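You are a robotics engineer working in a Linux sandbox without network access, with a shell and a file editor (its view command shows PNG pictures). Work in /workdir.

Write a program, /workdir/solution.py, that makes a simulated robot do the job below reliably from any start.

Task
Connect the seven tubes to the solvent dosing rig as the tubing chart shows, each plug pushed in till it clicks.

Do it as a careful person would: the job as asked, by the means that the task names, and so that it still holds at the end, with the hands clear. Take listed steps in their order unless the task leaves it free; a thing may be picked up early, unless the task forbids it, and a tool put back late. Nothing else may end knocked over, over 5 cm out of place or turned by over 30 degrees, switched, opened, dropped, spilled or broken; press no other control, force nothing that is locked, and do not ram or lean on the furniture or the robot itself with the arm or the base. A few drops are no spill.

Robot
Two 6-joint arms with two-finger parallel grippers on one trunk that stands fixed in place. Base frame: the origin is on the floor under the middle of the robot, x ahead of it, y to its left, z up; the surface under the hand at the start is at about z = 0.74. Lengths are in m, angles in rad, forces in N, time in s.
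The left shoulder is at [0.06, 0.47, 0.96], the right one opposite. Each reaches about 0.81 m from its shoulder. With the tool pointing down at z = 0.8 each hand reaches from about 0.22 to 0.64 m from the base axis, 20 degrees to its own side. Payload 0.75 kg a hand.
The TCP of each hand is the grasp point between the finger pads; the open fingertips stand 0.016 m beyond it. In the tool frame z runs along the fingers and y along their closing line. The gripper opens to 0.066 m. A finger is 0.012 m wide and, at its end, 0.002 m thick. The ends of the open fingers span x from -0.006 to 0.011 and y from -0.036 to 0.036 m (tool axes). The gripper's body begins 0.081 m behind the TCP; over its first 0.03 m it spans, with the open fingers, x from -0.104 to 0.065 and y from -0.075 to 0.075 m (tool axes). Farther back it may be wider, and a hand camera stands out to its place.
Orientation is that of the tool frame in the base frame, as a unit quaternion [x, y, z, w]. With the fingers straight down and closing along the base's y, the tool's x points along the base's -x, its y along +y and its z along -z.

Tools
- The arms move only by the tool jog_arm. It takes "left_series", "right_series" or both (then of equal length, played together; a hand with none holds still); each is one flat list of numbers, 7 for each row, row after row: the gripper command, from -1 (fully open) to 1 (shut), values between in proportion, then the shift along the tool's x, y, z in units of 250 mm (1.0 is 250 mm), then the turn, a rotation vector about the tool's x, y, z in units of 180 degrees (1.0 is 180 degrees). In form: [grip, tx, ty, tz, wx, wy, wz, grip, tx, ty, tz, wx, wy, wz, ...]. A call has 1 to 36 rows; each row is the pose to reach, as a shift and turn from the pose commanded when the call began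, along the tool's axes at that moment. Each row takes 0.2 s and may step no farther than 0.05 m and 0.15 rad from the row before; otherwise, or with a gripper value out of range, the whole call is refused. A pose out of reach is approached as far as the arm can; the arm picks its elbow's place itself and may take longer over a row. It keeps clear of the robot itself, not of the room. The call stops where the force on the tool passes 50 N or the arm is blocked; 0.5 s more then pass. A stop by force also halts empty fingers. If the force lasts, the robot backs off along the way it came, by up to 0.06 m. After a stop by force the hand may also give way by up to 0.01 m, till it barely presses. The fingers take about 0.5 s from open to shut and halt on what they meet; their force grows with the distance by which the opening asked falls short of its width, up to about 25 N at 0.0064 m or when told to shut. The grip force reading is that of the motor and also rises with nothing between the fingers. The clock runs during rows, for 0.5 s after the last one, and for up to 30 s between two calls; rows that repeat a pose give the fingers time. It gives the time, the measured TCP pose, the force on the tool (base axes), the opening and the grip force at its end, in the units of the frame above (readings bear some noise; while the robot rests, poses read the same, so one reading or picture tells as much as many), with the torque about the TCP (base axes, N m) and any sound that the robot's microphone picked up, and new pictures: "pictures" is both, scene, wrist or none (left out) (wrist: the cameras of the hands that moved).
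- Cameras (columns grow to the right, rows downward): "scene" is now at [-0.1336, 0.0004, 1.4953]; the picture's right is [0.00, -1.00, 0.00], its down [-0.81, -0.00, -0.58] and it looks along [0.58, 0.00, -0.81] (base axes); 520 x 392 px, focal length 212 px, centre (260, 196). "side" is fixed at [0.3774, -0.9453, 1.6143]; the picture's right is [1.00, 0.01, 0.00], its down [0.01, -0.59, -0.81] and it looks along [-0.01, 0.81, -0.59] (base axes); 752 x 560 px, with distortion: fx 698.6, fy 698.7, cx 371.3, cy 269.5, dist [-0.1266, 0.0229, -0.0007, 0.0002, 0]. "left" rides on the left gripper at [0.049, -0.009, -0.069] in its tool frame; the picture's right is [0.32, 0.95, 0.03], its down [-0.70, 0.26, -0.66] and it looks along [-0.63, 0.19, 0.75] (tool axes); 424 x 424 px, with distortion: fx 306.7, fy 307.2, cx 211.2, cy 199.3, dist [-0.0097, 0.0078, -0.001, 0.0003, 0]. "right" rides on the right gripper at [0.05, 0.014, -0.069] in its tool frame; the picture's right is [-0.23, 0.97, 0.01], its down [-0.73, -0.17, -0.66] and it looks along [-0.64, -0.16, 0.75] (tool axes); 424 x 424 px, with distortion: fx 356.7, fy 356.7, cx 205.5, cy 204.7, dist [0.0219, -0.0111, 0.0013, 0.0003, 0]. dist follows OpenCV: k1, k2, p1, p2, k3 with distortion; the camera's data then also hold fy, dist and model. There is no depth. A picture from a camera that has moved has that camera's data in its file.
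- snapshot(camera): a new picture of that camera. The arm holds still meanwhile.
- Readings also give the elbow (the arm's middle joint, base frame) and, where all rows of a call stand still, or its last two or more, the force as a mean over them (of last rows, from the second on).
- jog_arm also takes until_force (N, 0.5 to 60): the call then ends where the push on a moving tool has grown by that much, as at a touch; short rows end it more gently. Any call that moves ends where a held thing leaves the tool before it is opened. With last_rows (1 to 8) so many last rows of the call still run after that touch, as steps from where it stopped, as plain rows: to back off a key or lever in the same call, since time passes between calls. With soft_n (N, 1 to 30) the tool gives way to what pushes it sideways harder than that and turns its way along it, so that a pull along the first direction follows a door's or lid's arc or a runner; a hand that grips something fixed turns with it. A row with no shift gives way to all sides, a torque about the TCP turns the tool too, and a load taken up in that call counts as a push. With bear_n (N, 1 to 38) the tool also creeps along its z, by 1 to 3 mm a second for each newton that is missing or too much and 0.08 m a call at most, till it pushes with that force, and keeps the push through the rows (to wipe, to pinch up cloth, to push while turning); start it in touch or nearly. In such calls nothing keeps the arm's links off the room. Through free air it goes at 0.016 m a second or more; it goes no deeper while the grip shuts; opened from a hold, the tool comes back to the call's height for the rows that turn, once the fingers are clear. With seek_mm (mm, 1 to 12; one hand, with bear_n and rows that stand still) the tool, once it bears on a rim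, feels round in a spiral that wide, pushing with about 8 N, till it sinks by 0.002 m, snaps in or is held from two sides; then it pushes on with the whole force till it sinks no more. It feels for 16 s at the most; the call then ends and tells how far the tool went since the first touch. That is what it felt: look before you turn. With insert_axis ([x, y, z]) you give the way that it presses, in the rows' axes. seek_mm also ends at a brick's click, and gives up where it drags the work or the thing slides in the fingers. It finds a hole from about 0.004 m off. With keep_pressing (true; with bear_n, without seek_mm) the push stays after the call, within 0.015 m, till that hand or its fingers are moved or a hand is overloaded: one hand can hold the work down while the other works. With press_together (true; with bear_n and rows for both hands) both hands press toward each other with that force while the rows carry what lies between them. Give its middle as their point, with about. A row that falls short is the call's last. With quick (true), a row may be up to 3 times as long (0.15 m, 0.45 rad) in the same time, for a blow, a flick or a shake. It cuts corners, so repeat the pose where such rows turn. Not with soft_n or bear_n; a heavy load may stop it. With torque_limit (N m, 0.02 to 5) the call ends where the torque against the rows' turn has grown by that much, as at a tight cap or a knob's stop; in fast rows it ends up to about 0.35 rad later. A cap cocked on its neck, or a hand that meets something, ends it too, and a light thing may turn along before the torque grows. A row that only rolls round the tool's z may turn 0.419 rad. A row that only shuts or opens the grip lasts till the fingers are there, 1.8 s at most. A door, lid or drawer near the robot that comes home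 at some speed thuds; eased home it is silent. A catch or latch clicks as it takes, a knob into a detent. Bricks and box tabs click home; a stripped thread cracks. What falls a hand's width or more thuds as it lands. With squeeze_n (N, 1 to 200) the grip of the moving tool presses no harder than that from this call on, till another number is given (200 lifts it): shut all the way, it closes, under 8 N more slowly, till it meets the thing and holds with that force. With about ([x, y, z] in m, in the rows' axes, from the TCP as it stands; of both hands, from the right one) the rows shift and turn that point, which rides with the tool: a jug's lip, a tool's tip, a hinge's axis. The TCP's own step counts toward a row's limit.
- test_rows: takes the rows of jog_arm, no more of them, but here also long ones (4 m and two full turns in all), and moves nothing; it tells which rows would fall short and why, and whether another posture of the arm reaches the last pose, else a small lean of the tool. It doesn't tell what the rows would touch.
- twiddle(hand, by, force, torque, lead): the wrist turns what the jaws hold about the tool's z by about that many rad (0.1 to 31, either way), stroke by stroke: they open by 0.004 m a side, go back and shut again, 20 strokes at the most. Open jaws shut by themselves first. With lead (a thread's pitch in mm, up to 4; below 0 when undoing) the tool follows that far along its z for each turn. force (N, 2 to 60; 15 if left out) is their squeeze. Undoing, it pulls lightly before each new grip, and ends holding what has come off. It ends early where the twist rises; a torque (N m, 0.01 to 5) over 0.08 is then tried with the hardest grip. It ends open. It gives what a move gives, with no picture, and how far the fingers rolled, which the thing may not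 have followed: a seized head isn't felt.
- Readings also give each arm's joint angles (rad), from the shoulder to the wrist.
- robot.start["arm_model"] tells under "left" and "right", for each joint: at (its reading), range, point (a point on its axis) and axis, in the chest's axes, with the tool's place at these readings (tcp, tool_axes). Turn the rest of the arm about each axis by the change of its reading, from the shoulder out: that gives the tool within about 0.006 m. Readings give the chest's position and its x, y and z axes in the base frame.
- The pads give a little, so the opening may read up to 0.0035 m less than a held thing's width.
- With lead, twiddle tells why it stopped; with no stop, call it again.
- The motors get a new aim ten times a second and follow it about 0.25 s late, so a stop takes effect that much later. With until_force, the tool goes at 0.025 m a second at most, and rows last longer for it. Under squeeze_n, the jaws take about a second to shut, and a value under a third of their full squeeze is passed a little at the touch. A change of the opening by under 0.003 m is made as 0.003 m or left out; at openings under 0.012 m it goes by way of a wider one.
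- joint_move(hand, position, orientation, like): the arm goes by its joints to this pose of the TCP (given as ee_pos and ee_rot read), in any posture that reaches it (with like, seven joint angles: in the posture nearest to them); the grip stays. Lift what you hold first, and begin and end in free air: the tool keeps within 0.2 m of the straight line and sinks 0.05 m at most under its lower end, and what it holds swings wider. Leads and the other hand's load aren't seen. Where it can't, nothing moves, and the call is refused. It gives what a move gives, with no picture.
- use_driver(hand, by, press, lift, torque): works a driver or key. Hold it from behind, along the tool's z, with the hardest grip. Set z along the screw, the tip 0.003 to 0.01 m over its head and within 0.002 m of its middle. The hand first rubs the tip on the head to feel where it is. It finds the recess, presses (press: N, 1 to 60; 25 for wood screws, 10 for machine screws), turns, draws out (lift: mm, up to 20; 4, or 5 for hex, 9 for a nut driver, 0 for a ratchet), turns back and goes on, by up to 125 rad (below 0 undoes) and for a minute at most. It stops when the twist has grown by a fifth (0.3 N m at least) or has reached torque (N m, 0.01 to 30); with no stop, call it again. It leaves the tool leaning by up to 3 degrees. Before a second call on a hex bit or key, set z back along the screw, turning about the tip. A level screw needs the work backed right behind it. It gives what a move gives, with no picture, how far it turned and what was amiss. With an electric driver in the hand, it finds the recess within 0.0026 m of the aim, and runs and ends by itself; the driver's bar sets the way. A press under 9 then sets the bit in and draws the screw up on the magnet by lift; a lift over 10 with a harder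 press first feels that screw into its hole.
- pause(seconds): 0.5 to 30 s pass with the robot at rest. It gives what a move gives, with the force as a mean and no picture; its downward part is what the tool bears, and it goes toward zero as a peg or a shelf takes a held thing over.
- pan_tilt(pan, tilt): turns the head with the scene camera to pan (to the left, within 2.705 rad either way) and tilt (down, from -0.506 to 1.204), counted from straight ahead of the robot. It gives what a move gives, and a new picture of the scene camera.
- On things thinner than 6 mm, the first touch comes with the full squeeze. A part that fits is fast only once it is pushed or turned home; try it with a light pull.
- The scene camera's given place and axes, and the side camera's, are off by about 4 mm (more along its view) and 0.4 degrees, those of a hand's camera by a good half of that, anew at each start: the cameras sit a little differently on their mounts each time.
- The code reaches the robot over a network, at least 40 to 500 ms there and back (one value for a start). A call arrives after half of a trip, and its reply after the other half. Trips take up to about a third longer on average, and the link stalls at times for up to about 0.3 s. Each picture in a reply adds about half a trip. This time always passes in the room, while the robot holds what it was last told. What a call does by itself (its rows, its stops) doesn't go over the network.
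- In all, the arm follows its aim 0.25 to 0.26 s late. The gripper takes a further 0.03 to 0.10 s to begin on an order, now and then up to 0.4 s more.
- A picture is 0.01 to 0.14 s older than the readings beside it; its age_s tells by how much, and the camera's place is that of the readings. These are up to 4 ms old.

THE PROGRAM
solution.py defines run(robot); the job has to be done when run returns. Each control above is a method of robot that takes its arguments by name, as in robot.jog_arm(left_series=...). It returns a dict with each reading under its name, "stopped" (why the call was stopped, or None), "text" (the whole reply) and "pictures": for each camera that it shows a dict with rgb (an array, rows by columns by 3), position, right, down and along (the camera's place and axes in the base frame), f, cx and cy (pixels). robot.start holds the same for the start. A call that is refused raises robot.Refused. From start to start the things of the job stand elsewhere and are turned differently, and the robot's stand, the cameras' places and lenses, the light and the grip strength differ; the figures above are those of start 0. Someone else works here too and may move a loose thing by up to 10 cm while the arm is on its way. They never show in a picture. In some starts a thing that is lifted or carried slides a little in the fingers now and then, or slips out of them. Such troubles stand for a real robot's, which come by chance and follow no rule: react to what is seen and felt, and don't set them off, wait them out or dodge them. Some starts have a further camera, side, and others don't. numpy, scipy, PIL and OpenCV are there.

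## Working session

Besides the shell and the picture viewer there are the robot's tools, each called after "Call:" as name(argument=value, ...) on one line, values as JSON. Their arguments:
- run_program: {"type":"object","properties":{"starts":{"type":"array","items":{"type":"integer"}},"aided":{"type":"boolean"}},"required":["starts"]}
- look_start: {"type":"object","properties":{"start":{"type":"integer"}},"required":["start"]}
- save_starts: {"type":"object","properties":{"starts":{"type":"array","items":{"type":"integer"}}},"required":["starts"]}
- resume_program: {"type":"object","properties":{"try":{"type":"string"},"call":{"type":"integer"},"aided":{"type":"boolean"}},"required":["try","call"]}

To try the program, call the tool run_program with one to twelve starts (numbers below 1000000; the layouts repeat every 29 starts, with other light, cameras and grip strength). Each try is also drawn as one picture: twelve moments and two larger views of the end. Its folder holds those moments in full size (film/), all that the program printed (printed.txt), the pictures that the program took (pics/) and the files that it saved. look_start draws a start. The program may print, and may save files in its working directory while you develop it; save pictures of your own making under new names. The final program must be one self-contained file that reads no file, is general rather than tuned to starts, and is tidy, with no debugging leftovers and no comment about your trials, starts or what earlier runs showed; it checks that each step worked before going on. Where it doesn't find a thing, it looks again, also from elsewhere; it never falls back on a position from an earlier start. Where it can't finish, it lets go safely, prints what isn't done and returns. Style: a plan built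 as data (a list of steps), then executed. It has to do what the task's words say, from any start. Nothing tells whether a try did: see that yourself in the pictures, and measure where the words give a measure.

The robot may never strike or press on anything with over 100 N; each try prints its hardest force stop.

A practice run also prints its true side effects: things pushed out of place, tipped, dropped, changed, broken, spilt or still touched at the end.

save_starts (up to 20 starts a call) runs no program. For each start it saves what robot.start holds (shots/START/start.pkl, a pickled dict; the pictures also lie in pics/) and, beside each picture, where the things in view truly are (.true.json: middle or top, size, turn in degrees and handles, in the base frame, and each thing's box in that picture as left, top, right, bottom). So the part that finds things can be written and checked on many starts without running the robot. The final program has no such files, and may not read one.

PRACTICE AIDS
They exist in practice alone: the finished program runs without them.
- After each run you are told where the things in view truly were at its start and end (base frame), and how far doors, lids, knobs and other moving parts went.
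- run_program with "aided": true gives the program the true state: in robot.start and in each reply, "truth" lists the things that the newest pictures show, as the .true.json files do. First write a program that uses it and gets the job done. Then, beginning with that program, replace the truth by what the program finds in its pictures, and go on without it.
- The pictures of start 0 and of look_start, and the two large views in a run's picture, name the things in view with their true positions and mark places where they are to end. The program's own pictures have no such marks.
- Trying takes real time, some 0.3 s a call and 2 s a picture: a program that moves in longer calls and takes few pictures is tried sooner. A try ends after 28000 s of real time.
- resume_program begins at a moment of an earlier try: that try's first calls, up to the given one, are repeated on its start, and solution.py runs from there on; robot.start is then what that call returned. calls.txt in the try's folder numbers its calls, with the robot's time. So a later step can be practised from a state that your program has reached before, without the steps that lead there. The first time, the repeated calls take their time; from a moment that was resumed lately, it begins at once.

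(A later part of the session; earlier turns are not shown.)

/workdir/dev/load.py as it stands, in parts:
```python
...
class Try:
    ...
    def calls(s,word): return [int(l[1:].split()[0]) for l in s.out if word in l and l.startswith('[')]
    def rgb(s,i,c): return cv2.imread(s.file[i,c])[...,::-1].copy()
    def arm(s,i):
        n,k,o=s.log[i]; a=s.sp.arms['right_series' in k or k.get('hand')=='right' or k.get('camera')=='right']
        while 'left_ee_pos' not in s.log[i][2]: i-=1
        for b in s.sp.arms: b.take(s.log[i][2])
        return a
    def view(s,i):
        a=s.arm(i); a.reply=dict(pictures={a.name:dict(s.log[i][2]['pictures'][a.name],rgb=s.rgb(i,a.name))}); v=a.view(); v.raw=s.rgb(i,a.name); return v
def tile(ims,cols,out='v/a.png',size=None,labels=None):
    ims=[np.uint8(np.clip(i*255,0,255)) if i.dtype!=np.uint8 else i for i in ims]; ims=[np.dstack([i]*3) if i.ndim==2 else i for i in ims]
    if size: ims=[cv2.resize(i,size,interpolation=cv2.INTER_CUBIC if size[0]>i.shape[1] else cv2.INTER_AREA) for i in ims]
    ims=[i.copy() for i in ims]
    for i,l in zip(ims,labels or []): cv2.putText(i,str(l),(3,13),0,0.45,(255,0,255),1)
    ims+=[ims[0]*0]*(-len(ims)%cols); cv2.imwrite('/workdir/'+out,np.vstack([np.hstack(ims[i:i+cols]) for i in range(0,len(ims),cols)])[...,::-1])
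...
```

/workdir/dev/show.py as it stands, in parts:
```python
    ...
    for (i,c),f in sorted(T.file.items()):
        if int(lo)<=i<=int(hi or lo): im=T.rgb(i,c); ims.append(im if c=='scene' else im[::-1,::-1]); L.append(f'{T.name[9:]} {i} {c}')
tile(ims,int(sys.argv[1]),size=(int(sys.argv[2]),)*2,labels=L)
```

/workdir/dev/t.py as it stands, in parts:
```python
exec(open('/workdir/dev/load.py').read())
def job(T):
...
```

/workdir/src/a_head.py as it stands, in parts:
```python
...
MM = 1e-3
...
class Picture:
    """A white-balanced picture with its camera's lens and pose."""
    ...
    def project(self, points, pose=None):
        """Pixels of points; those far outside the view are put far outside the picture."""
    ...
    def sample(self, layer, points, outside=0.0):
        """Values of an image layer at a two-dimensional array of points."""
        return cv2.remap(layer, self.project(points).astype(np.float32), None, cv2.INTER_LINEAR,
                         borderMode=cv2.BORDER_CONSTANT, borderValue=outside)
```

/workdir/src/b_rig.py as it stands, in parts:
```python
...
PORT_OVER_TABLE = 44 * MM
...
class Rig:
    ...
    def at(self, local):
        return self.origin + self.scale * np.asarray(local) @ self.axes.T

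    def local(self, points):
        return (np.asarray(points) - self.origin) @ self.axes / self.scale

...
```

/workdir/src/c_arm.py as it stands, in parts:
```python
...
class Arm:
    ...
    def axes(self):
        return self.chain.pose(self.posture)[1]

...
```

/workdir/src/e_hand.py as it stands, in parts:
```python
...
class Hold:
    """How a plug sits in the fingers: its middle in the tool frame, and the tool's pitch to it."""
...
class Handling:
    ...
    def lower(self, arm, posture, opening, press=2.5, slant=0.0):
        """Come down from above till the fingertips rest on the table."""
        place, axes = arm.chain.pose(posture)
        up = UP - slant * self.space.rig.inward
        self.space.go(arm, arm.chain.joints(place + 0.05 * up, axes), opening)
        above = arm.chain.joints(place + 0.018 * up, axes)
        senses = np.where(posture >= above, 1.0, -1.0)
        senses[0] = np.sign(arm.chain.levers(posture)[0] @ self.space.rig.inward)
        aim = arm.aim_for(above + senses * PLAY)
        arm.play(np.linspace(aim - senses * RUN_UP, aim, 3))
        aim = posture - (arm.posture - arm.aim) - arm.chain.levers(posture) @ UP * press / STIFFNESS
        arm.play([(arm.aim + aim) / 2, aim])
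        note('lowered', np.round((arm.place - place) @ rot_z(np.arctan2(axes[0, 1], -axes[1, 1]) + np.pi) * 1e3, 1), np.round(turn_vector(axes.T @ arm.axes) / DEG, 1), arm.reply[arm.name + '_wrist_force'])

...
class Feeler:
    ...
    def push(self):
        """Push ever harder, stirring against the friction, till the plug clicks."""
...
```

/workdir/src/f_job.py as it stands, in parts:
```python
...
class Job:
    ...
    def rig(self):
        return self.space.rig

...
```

View /workdir/runs/011_start15/film.png

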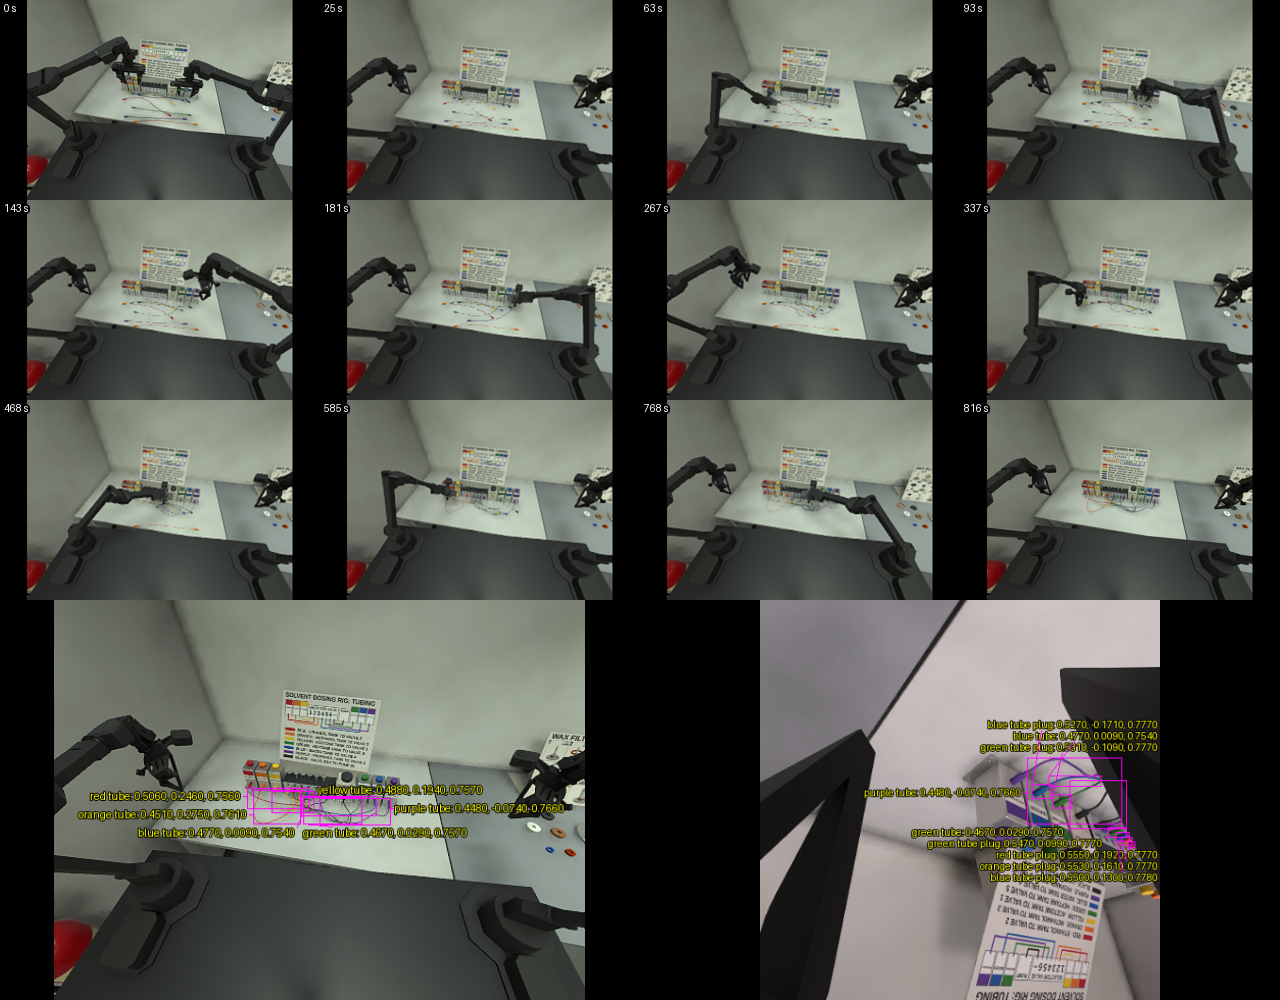

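```bash
cd /workdir; cat > dev/top.py <<'E'
exec(open('/workdir/dev/load.py').read())
# top.py cols mm_per_px try [calls...]
cols=int(sys.argv[1]); res=float(sys.argv[2])*MM; ims=[];L=[]
def top(T,i):
    v=T.view(i); x,y=np.meshgrid(np.arange(0.04,-0.34,-res),np.arange(0.42,-0.42,-res),indexing='ij')
    im=v.sample(v.rgb,T.rig.at(np.stack([x,y,0*x-PORT_OVER_TABLE+0.006],-1))); return np.clip(im/np.percentile(im,97),0,1)
args=sys.argv[3:]
for k,a in enumerate(args):
    if '_' in a:
        T=Try(a); S=T.calls('survey'); mv={int(l[1:].split()[0]):' '.join(l.split()[3:9]).replace('tube to','') for l in T.out if 'MOVE' in l}
        if k+1==len(args) or '_' in args[k+1]: I=S
        else: continue
    else:
        lo,_,hi=a.partition('-'); I=[i for i in S if int(lo)<=i<=int(hi or lo)]
    for i in I: ims.append(top(T,i)); L.append(f'{T.name[9:]} {i} '+mv.get(i,''))
tile(ims,cols,labels=L)
E
python3 dev/top.py 3 1.6 011_start0 20-272
```

```text
(no output)
```

View /workdir/v/a.png

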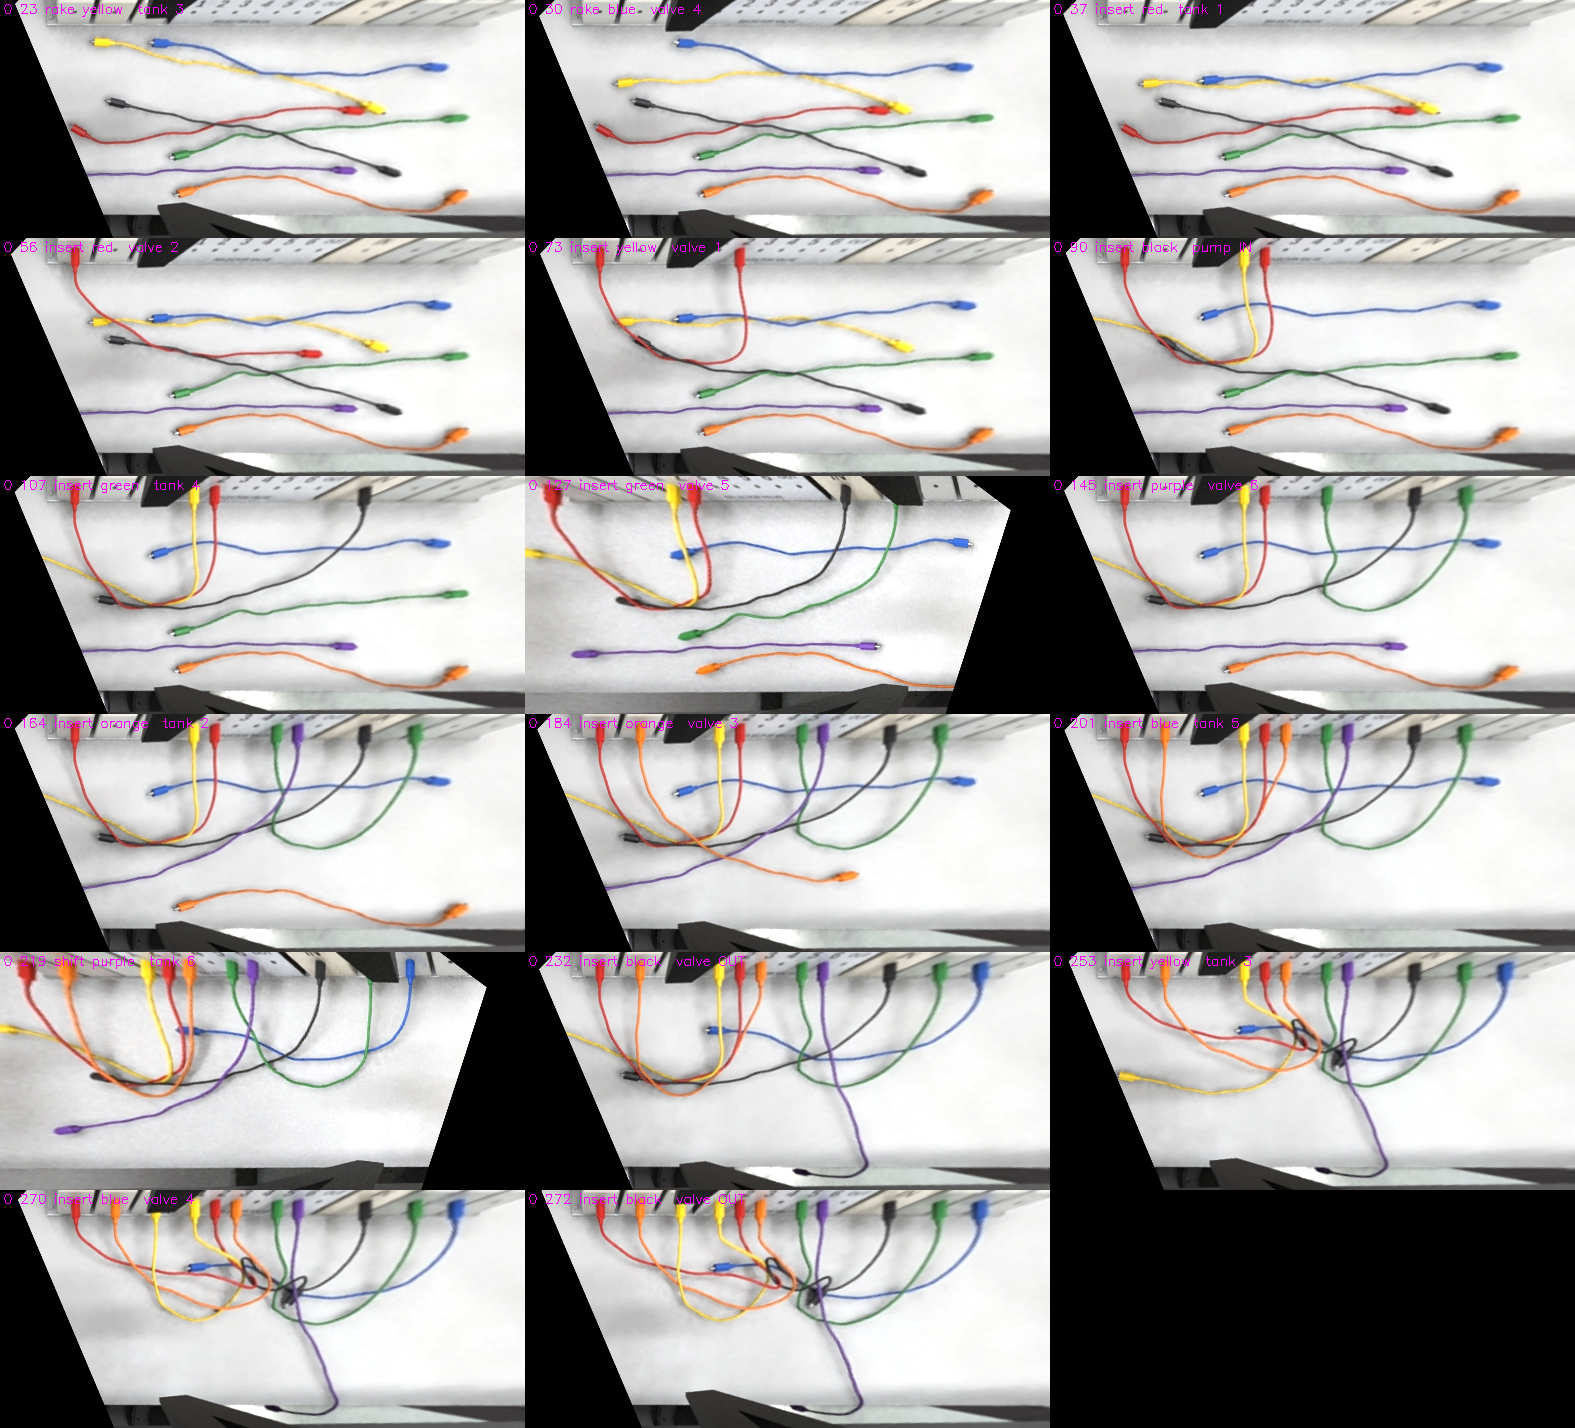

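```bash
cd /workdir; python3 dev/top.py 4 2.1 011_start2 20-337 011_start26 20-333
```

```text
(no output)
```

View /workdir/v/a.png

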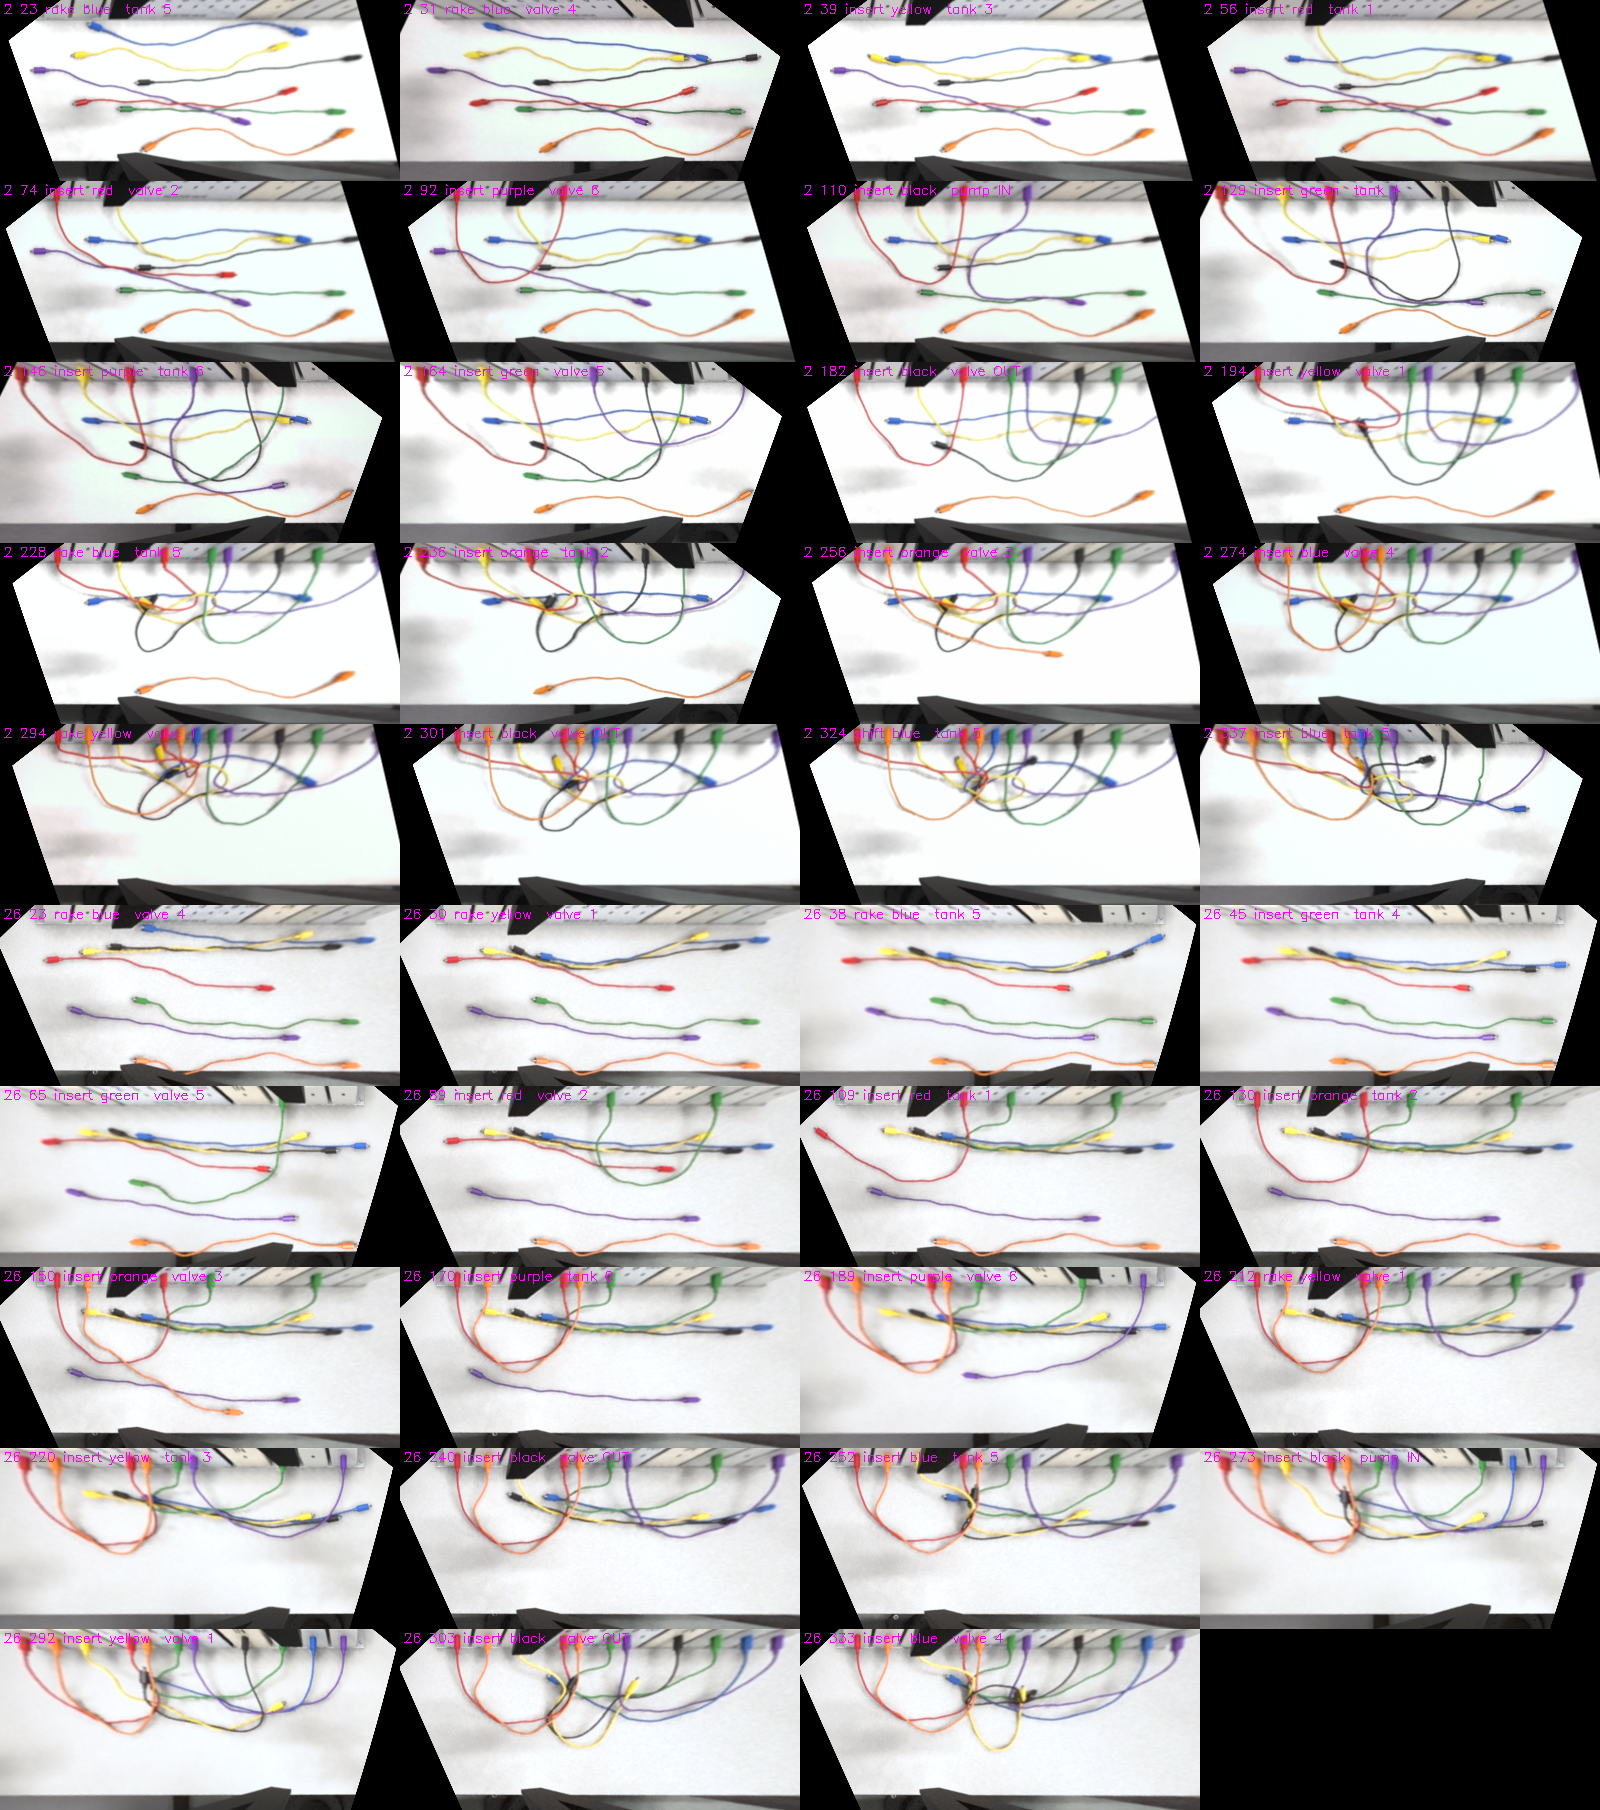

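```bash
cd /workdir; cat > dev/ins.py <<'E'
import sys,re,glob
bad_only='-b' in sys.argv
tot=0;ok=0
for d in sorted(sum([glob.glob(f'/workdir/runs/{n}') for n in sys.argv[1:] if n[0]!='-'],[])):
    txt=open(d+'/out.txt').read()
    for blk in re.split(r'(?=\[\d+ [\d.]*\] MOVE)',txt)[1:]:
        h=blk.split('\n')[0]
        if 'insert' not in h or 'gripped' not in blk: continue
        g=lambda p:(re.findall(p,blk))
        sq=lambda s:re.sub(r'\s+',' ',s.strip())
        probes=[sq(p).split()[0] for p in g(r'probe \[.*?\] \w+ \[(.*?)\]')]; push=g(r'push (\d+) \[\s*(\S+)'); sb=g(r'SETBACK .*? (the .*)'); gap=float(g(r'gap (\S+)')[0])*1e3
        crowd=float((g(r'crowd (\S+)') or [0])[0]); tot+=1; ok+=not sb
        odd=sb or len(probes)>2 or not 10.8<gap<12.3 or crowd>0.3 or abs(float(probes[0])-1)>2.5
        if odd or not bad_only: print(d.split('start')[1],h.split()[0][1:],h.split()[4][:3],'cr',crowd,'mid',sq(g(r'mid \[(.*?)\]')[0]),'p',g(r'pitch (\S+)')[0],'gap',round(gap,1),'pr',' '.join(probes),'push',push and ' '.join(push[-1]),re.sub(r'.*hand\): ','',sb[0])[:28] if sb else 'OK')
print(ok,'of',tot)
E
python3 dev/ins.py -b '011_*'
```

```text
0 127 gre cr 0.54 mid 0.2 1. 14. p 30.0 gap 11.5 pr 0.3 3.8 push 19 10.6 OK
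0 184 ora cr 0.32 mid 0.1 -2.8 14.1 p 30.0 gap 11.5 pr -0. 3.5 push 19 10.6 OK
0 232 bla cr 2.15 mid -2.4 -5.2 15.1 p 29.5 gap 12.0 pr 8.3 8.3 push 25 14.5 the arm was blocked (hand on
0 272 bla cr 1.35 mid 5.2 1.6 10.9 p 30.6 gap 6.0 pr  push [] the fingers hold no plug
0 282 bla cr 1.79 mid 5. 2.5 12. p 30.4 gap 5.6 pr  push [] the fingers hold no plug
0 300 bla cr 0.86 mid -5.3 -2.3 11.9 p 14.2 gap 11.5 pr  push [] OK
0 314 bla cr 0.0 mid 0.8 -2. 14. p 30.0 gap 11.5 pr 1.2 0.9 1.2 3.1 push 25 8.7 the arm was blocked (hand on
0 340 blu cr 1.75 mid 0.3 9.3 12.4 p 29.4 gap 11.5 pr -3.5 3.1 push 25 14.2 OK
0 371 bla cr 0.36 mid -3.1 0.6 14.1 p 24.2 gap 11.5 pr 4.2 2.7 push 19 17.1 the plug didn't click
0 423 bla cr 0.0 mid -1.6 2.7 14.5 p 29.4 gap 11.5 pr 1.6 1.6 1.2 1.4 1.6 1.2 1.7 push [] the pin didn't find the hole
0 460 bla cr 0.02 mid 5.5 -1.4 10.7 p 15.7 gap 0.0 pr  push [] the fingers hold no plug
0 484 bla cr 0.23 mid -3.7 1.8 1.5 p 29.8 gap 2.2 pr  push [] the fingers hold no plug
15 45 gre cr 0.42 mid -0.2 3. 14.2 p 30.3 gap 11.8 pr 0.6 3.4 push 19 9.8 OK
15 62 pur cr 0.46 mid 0.4 2.5 13.5 p 30.3 gap 11.8 pr 0.7 3.4 push 25 10.3 OK
15 81 pur cr 0.77 mid 0.8 -0.4 13.5 p 30.1 gap 11.8 pr -0. 3.5 push 19 10.2 OK
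15 162 yel cr 0.94 mid -0.2 0.3 13.9 p 29.8 gap 11.8 pr 1.4 3.8 push 19 9.9 OK
15 179 blu cr 0.67 mid -0.7 0.1 14.2 p 29.7 gap 11.8 pr 0.2 3.7 push 19 10.4 OK
15 196 bla cr 1.1 mid 0.2 2. 13.6 p 30.0 gap 11.8 pr -1.6 0.9 0.8 3.6 push 19 9.9 OK
15 226 ora cr 0.32 mid 1.3 3.1 14.9 p 45.0 gap 11.8 pr 0.1 3.1 push 25 10.2 OK
15 264 blu cr 1.77 mid -1.7 1.2 14.6 p 29.4 gap 11.8 pr -0.4 3.1 push 25 10.4 OK
15 295 yel cr 0.76 mid 2. -2. 13.2 p 35.7 gap 11.8 pr 2.3 0.2 3.3 push 19 7.9 OK
15 329 bla cr 0.0 mid -0.2 0.2 15.6 p 29.4 gap 12.0 pr -4.2 3.5 push 25 10.9 OK
2 182 bla cr 0.17 mid -0.7 0.5 14.2 p 29.7 gap 12.0 pr  push [] the force on the tool passed
2 194 yel cr 1.14 mid 1.3 -7. 11.5 p 31.3 gap 11.8 pr 3.7 -1.6 -1.7 0.8 -1. 1.2 -0.7 push [] the pin didn't find the hole
2 274 blu cr 1.26 mid -1.7 2.4 16.5 p 29.5 gap 11.8 pr 1.6 3.3 push 19 10.2 OK
2 301 bla cr 3.31 mid 9.9 -5.2 8.2 p 31.6 gap 10.3 pr -0.2 1.2 1.2 1.7 2.6 push [] the held thing left the tool
2 337 blu cr 0.55 mid -0.3 1. 14. p 29.9 gap 12.5 pr 3.8 3.1 push 25 4.3 the arm was blocked; the com
2 366 bla cr 1.03 mid 3.3 -0.2 12. p 30.6 gap 12.5 pr 2.3 1.3 1.1 1.1 1.1 1. 1.2 push [] the pin didn't find the hole
2 397 blu cr 0.77 mid 1.2 -3. 12.7 p 30.2 gap 11.8 pr 2.2 2.9 push 25 10.7 OK
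2 417 bla cr 0.58 mid 3.5 -3.3 11.8 p 30.7 gap 11.8 pr 0.8 1.3 1.3 3.1 push 25 4.3 the arm was blocked; the com
23 56 red cr 0.64 mid -4.6 3.2 15.3 p 24.2 gap 11.4 pr 0.1 3.1 push 25 10. OK
23 75 red cr 0.37 mid -0.5 -3.4 14.4 p 30.2 gap 11.4 pr 0.9 3.5 push 19 9.3 OK
23 102 gre cr 0.51 mid -1.3 -2. 14.5 p 29.3 gap 11.2 pr -0.3 3.2 push 25 10.5 OK
23 226 blu cr 1.45 mid -0.4 -0.2 14.6 p 30.1 gap 11.2 pr 1.4 1.2 1. 1.1 1.2 1.2 2.5 push [] the pin didn't find the hole
23 275 bla cr 0.0 mid -0.1 -1. 14.9 p 35.2 gap 11.2 pr -1.3 4.8 push 19 8.4 the arm was blocked; the com
26 45 gre cr 0.57 mid -2. 0.4 15. p 29.4 gap 11.2 pr 1.6 3.3 push 25 10.5 OK
26 65 gre cr 0.1 mid 0.8 1.5 13.8 p 30.2 gap 11.3 pr 0.5 2.2 2.9 push 19 9.9 OK
26 170 pur cr 0.6 mid -1.8 2.7 14.8 p 29.7 gap 11.3 pr 2. 4.4 push 19 10.5 OK
26 189 pur cr 0.04 mid -0.9 1.1 14.6 p 29.6 gap 11.2 pr 0.4 1.6 3.6 push 25 10.3 OK
26 240 bla cr 1.52 mid 1.4 -2.2 13.4 p 30.1 gap 11.2 pr  push [] the arm was blocked; the com
26 292 yel cr 1.55 mid 5.2 -0.6 11.3 p 31.0 gap 11.3 pr  push [] the held thing left the tool
26 303 bla cr 3.08 mid 8.4 -2.4 6.5 p 32.1 gap 11.9 pr 6.6 1.4 1. 1. 0.8 1.2 0.8 push [] the pin didn't find the hole
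26 333 blu cr 2.61 mid 0.9 4.1 13.3 p 30.1 gap 11.3 pr  push [] the force on the tool passed
26 352 yel cr 2.2 mid 4.5 0.9 11.5 p 30.4 gap 11.8 pr 4.4 0.7 3.1 push 31 8.7 the force on the tool passed
26 381 yel cr 0.9 mid 2.5 -0.2 12.8 p 30.2 gap 11.3 pr 1.9 3. push 36 3.9 the plug didn't click
27 48 bla cr 0.0 mid 2.6 4.7 13.1 p 35.3 gap 11.4 pr -1.6 3.6 push 19 9.4 OK
27 94 blu cr 0.34 mid 2.5 -3.3 12.6 p 30.5 gap 11.4 pr 0.7 3.6 push 25 10.3 OK
27 112 ora cr 0.0 mid 2.9 -2.3 13. p 45.6 gap 11.4 pr 0.2 0.8 0.8 3.5 push 19 9.7 OK
27 155 pur cr 0.73 mid -2.3 3.9 14.9 p 25.1 gap 11.4 pr 0.9 3.2 push 19 9.3 OK
27 219 pur cr 0.52 mid -1.1 -2.3 14.4 p 30.0 gap 11.4 pr 1.2 4.1 push 19 10.2 OK
27 238 blu cr 1.07 mid -2.5 -1.1 16.7 p 29.7 gap 11.7 pr -1. 0.9 0.9 0.4 1.3 1.4 -1.4 push [] the pin didn't find the hole
27 317 red cr 1.47 mid 4. 3. 10.7 p 40.4 gap 11.7 pr -0.8 4.9 push 19 9.4 OK
27 338 blu cr 0.1 mid -2.4 -1. 15.3 p 29.9 gap 11.4 pr 0.5 2.3 3. push 25 9.3 OK
27 365 ora cr 3.52 mid -2.6 1.9 15.9 p 14.4 gap 0.0 pr  push [] the fingers hold no plug
4 50 yel cr 0.48 mid 0.3 -1.8 14. p 30.2 gap 11.2 pr 0.6 3.9 push 19 9.6 OK
4 86 red cr 0.56 mid 0.3 -3. 14.4 p 30.3 gap 11.2 pr 1. 3.3 push 25 10.4 OK
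4 106 pur cr 0.38 mid -1.1 1.9 14.8 p 29.6 gap 11.2 pr 2.4 2.9 push 19 9.6 OK
4 213 blu cr 0.0 mid 0.5 5.7 17.1 p 29.9 gap 10.6 pr  push [] the held thing left the tool
4 229 bla cr 0.85 mid -1. -0.7 15.6 p 29.7 gap 11.6 pr -1.3 4. push 25 8.2 the arm was blocked; the com
6 44 yel cr 0.06 mid -1.1 -2.4 14.8 p 30.3 gap 10.7 pr 1.9 3.9 push 19 9.8 OK
6 82 red cr 0.67 mid -3.2 -3.8 15.9 p 29.5 gap 11.0 pr 1.2 4.8 push 19 10.4 OK
6 120 ora cr 0.0 mid -1. -2.4 14.4 p 25.2 gap 10.7 pr 1.2 3.5 push 19 9.3 OK
6 139 ora cr 0.0 mid 2.8 -0.5 13. p 30.7 gap 10.7 pr 1.8 3.6 push 19 8.8 OK
6 156 pur cr 0.45 mid -0.8 1.8 14. p 25.0 gap 11.0 pr 1.1 2.9 push 19 8.8 OK
6 175 pur cr 1.61 mid -2.7 -6.1 15.6 p 30.0 gap 11.0 pr 2.1 3.4 push 25 10. OK
6 196 gre cr 0.39 mid 1.2 0.3 13.7 p 30.3 gap 11.0 pr 0.5 3. push 25 10.3 OK
6 232 bla cr 2.18 mid 1.7 -2.2 13. p 30.1 gap 11.6 pr 1.5 2.5 2.7 push 19 9.4 OK
6 265 blu cr 1.35 mid 1.8 5.7 13.4 p 30.1 gap 11.0 pr 3.1 3.2 push 25 9.8 OK
6 302 blu cr 0.34 mid 1. 0.2 13.5 p 25.1 gap 11.0 pr 1.3 3. push 19 8.8 OK
6 328 bla cr 0.53 mid 2.4 -1.9 12.2 p 30.1 gap 11.0 pr -1.4 3. push 25 7.3 the arm was blocked; the com
6 364 bla cr 0.86 mid 1.6 6.1 13. p 30.0 gap 11.0 pr 0.9 3.5 push 25 10.1 OK
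6 382 gre cr 2.59 mid -4.7 0.5 15.4 p 28.8 gap 12.5 pr -0.5 1.1 1.7 0.9 2.5 0.7 2.1 push [] the pin didn't find the hole
6 424 gre cr 0.1 mid 3.3 -4.1 12.1 p 30.4 gap 11.0 pr 2.7 3.6 push 31 4.9 the arm was blocked; the com
6 446 gre cr 1.94 mid 3.9 -1.7 11. p 30.4 gap 12.2 pr 9.1 3.8 push 31 4.5 the arm was blocked; the com
6 486 gre cr 1.08 mid 5.1 0.1 9.3 p 30.8 gap 11.9 pr  push [] the arm was blocked; the com
98 of 129
```

```bash
cd /workdir; cat > /tmp/ov.py <<'E'
exec(open('/workdir/dev/load.py').read())
ims=[];L=[]
for s in (0,2,4,6,15,23,26,27):
    T=Try(f'011_start{s}'); i=[k for k in T.file if k[1]=='scene'][1][0]
    v=Picture(dict(T.log[i][2]['pictures']['scene'],rgb=T.rgb(i,'scene')))
    res=0.003; x,y=np.meshgrid(np.arange(0.85,0.1,-res),np.arange(1.2,-0.9,-res),indexing='ij')
    im=v.sample(v.rgb,np.stack([x,y,0*x+T.rig.table],-1)).copy()
    for yy in (-0.6,-0.45,0.45,0.6):
        for xx in (0,-0.1,-0.2,-0.3):
            p=T.rig.at((xx,yy,0)); cv2.circle(im,(int((1.2-p[1])/res),int((0.85-p[0])/res)),2,(1,0,0),-1)
    ims.append(im);L.append(s)
tile(ims,2,labels=L)
E
python3 /tmp/ov.py
```

```text
(no output)
```

View /workdir/v/a.png

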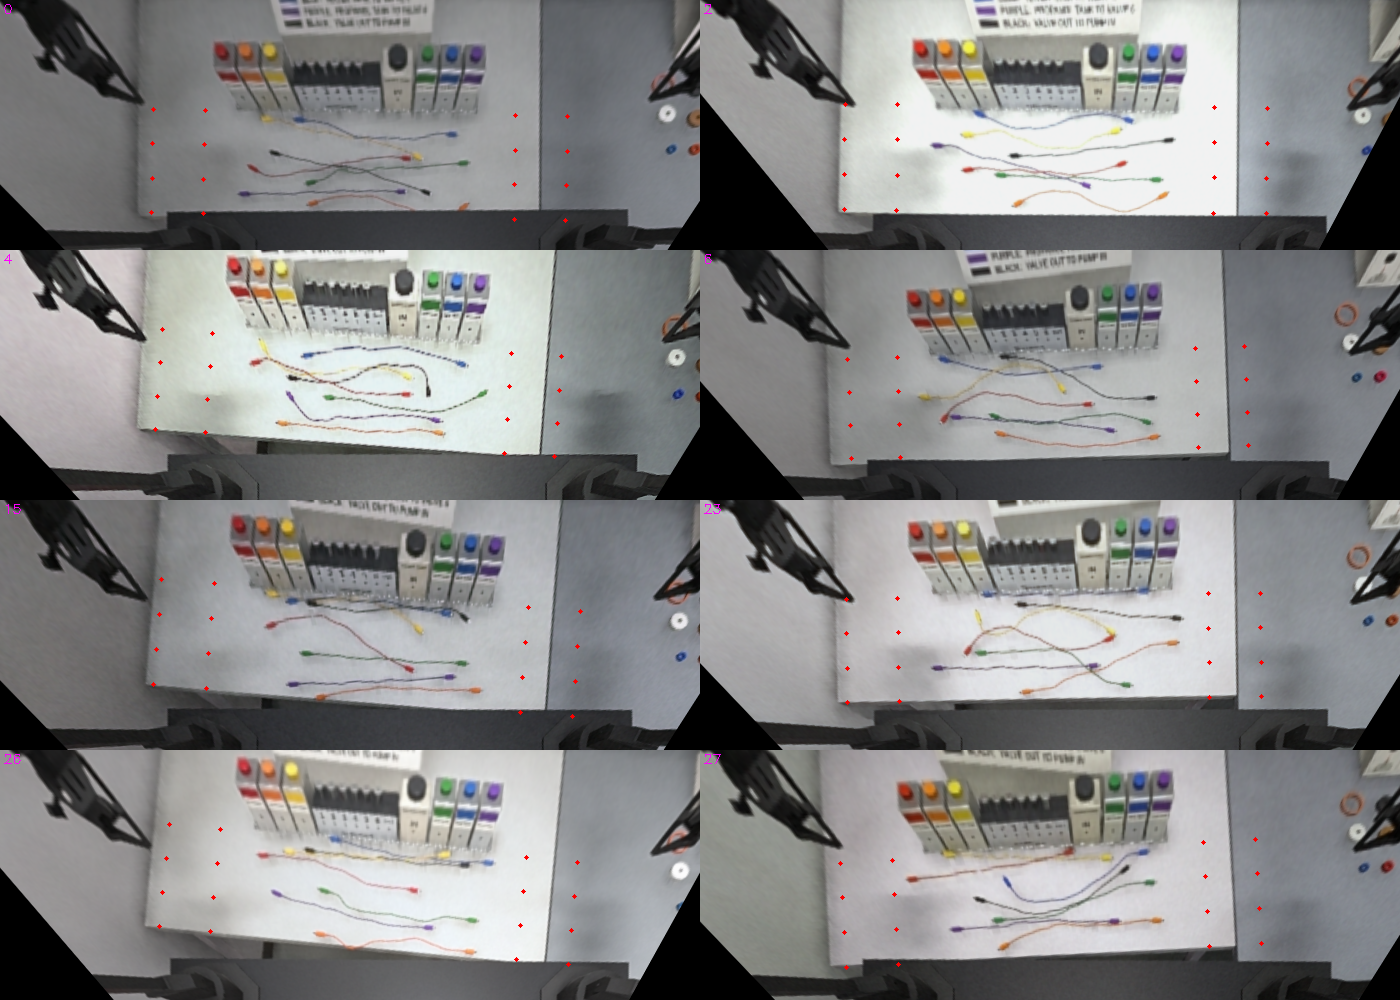

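```bash
cd /workdir; cat > /tmp/h.py <<'E'
exec(open('/workdir/dev/load.py').read())
ims=[];L=[]
for s,cs in ((0,(37,314,423)),(2,(39,337,417)),(23,(226,275)),(26,(381,)),(27,(112,238)),(6,(382,424,446)),(15,(196,))):
    T=Try(f'011_start{s}')
    for c in cs:
        i,_,n=[n for n in T.notes if n[1]=='drawn' and n[0]>c][0]; v=T.view(i); a=T.arm(i); h=Hold(**n['hold'])
        mid=a.place+a.axes@h.middle; ax=a.axes@h.axis; im=v.raw.copy()
        for t in (-0.0207,-0.0122,0.0122,0.0207): cv2.circle(im,tuple(int(x) for x in v.project(mid+t*ax)),2,(255,255,255),-1)
        cx,cy=v.project(mid).astype(int); r=130; im=cv2.copyMakeBorder(im,r,r,r,r,0)[cy+20:cy+2*r+20,cx:cx+2*r]
        ims.append(im); L.append(f'{s} {c}')
tile(ims,5,labels=L)
E
python3 /tmp/h.py
```

```text
(no output)
```

View /workdir/v/a.png

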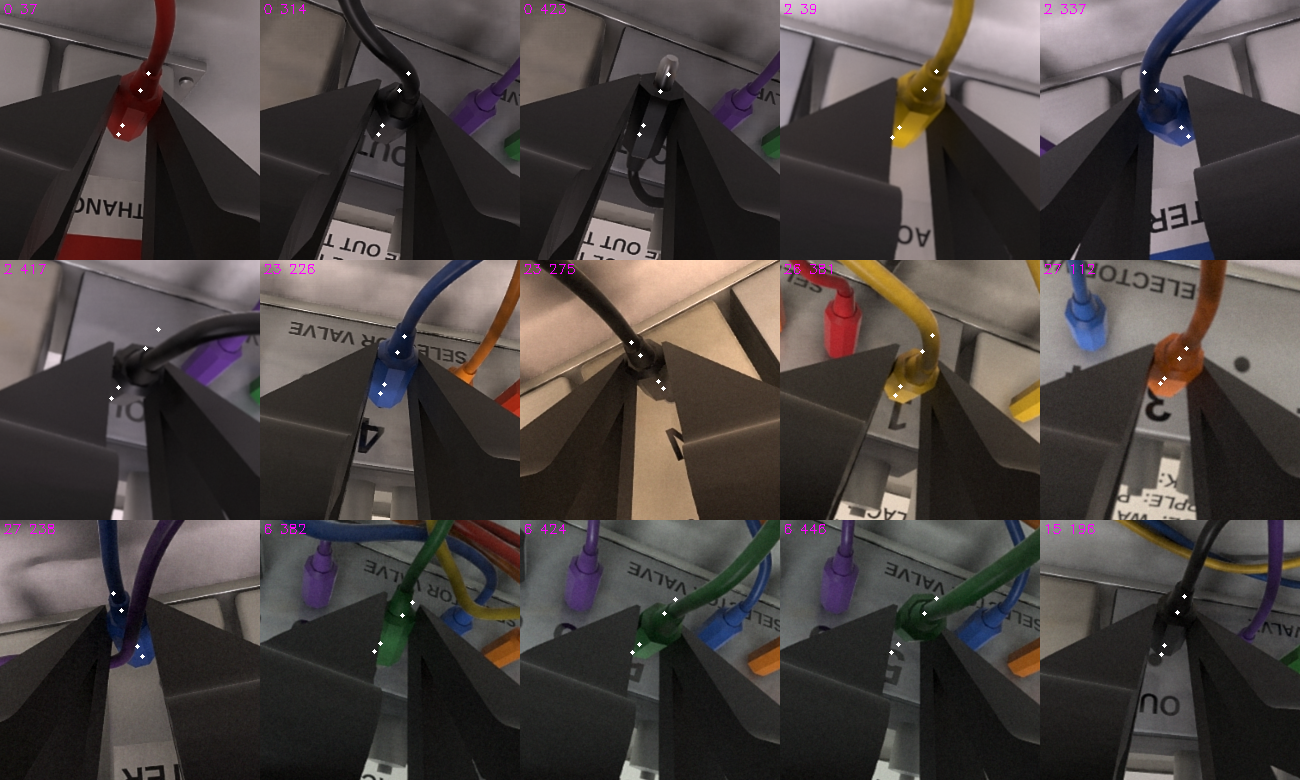

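```bash
cd /workdir; cat > /tmp/b.py <<'E'
exec(open('/workdir/dev/load.py').read())
for s,c in ((23,290),(4,245),(6,347),(0,335),(2,353),(6,441),(15,290),(27,43)):
    T=Try(f'011_start{s}'); n,k,o=T.log[c]; a=T.arm(c)
    print(s,c,a.name,o[a.name+'_wrist_force'],o.get('heard'),o['stopped'][:75],'| dpos',np.round((np.array(o[a.name+'_ee_pos'])-T.log[c-1][2][a.name+'_ee_pos'])*1e3,1), a.posture, 'local',np.round(T.rig.local(a.place)*1e3))
    print('   ',[l[l.index(']')+1:][:70] for l in T.out if l.startswith((f'[{c-1} ',f'[{c-2} '))][-2:])
E
python3 /tmp/b.py; grep -h "push 3" runs/011_start*/out.txt | cut -c1-90 | head; grep -h "depth" runs/011_start15/out.txt | awk '{print $NF}' | xargs; grep -A6 "^\[38 " runs/011_start27/out.txt | cut -c1-140 | head -8
```

```text
23 290 right [-1.7, -0.8, 3.9] snap stopped in row 8 (right hand): the arm was blocked; the commanded pose is n | dpos [1.6 0.8 0.3] [ 0.884  1.066  0.802 -0.481  0.755  1.214] local [ -22. -119.   10.]
    ['  push 13 [ 6.6 -0.5 -1. ] [-23.3, -10.9, 3.6] 0.0112', '  push 19 [ 8.4 -0.3 -1.3] [-20.5, -4.0, 4.2] 0.0112']
4 245 left [-1.3, 0.2, 3.5] snap stopped in row 6 (left hand): the arm was blocked; the commanded pose is no | dpos [7.9 0.7 4.8] [-0.819  1.04   0.883  0.294  0.685 -0.993] local [ -16. -112.   16.]
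    ['  push 19 [ 5.9 -0.2 -2.2] [-25.6, 9.5, 2.0] 0.0112', '  push 25 [ 8.2 -0.2 -1.9] [-22.6, 2.2, -1.4] 0.0116']
6 347 left [-1.1, -1.0, 4.1] None stopped in row 9 (left hand): the arm was blocked; the commanded pose is no | dpos [-0.1 -0.8  0.2] [-0.869  1.014  0.931  0.524  0.932 -1.157] local [ -20. -117.   13.]
    ['  push 19 [6.7 0.1 1.1] [-21.6, 9.0, 2.5] 0.0107', '  push 25 [7.3 0.4 0.9] [-32.3, 12.9, 2.1] 0.0107']
0 335 left [-1.9, 1.9, 5.4] None stopped in row 9 (left hand): the arm was blocked (hand on something outsid | dpos [8.5 0.1 4.1] [-0.867  0.824  1.253  0.572  0.772 -1.207] local [-10. -49.  18.]
    ['  push 19 [ 4.5 -0.1  1.7] [-24.2, 8.1, 1.8] 0.0115', '  push 25 [ 8.7 -0.1  2.4] [-20.5, 2.2, -1.9] 0.0115']
2 353 right [-2.4, -2.0, 1.4] None stopped in row 9 (right hand): the arm was blocked; the commanded pose is n | dpos [ 0.1 -0.7 -0.2] [ 0.781  0.724  1.446 -0.597  0.689  1.205] local [ -21. -245.   11.]
    ['  push 19 [ 3.7  1.5 -0.5] [-25.3, -4.4, 3.0] 0.0125', '  push 25 [ 4.3  1.6 -0.8] [-30.3, -5.0, 2.6] 0.0123']
6 441 left [-1.2, 0.0, 1.5] None stopped in row 9 (left hand): the arm was blocked; the commanded pose is no | dpos [-0.1 -1.2  0.2] [-0.696  0.711  1.538  0.646  0.594 -1.22 ] local [-17.  10.  14.]
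    ['  push 25 [4.6 0.7 1.5] [-30.0, 3.3, 5.0] 0.011', '  push 31 [4.9 0.9 1.5] [-33.2, 3.0, 3.4] 0.011']
15 290 right [3.7, 1.7, -2.2] None stopped in row 9 (right hand): the arm was blocked; the commanded pose is n | dpos [13.7 50.3 -1.4] [ 0.698  0.772  1.388  0.577  0.724 -1.321] local [-101. -140.   14.]
    [' gripped yellow table 6.4 mid [ 4.1  8.4 11.2] pitch -149.1 gap 0.012 ']
27 43 left [0.2, -0.6, 3.9] None stopped in row 1 (left hand): the force on the tool passed its limit at 50  | dpos [-2.4 -0.2  0. ] [-0.05   0.568  1.988  0.711  0.713 -2.117] local [-79. 371. -24.]
    [' lowered [ 0.1 -0.1  1.5] [ 0.1 -0.  -0.1] [-4.9, 0.3, 7.2]']
[236 518.1]  push 31 [10.3  0.3 -1.1] [-35.1, 5.3, 3.6] 0.0118
[371 823.1]  push 31 [ 8.7 -0.3 -7.1] [-39.8, 8.4, 6.7] 0.0113
[398 889.7]  push 31 [ 3.8 -0.1  1.5] [-36.0, 6.1, 3.8] 0.0112
[399 892.1]  push 36 [ 3.9 -0.1  1.4] [-38.2, 4.4, 2.4] 0.0112
[440 965.4]  push 31 [4.9 0.9 1.5] [-33.2, 3.0, 3.4] 0.011
[461 1007.5]  push 31 [ 4.5 -0.2 -5.4] [-35.1, 4.1, 6.1] 0.0116
8.7 10.3 8.9 10.4 9.2 8.2 7.4 10.4 9.8 10.3 8.7 10.4 10.1 10.0
[38 100.3] survey 0 11 of 14
[38 100.3] MOVE insert red tube to tank 1 left 0.36 [-75. 377.] 81
[39 108.7] close red [-0.6 -1.   0. ] 1 match 0.91 crowd 0.0
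[42 113.4] lowered [ 0.1 -0.1  1.5] [ 0.1 -0.  -0.1] [-4.9, 0.3, 7.2]
[43 114.3]    !! jog_arm stopped in row 1 (left hand): the force on the tool passed its limit at 50 N (the readings are from after the stop)
[43 114.3] SETBACK red tube to tank 1 the left arm was stopped: stopped in row 1 (left hand): the force on the tool passed its limit at 50 N
[48 124.9] survey 0 10 of 14
[48 124.9] MOVE insert black tube to pump IN left 0.54 [ -76. -220.] -59
```

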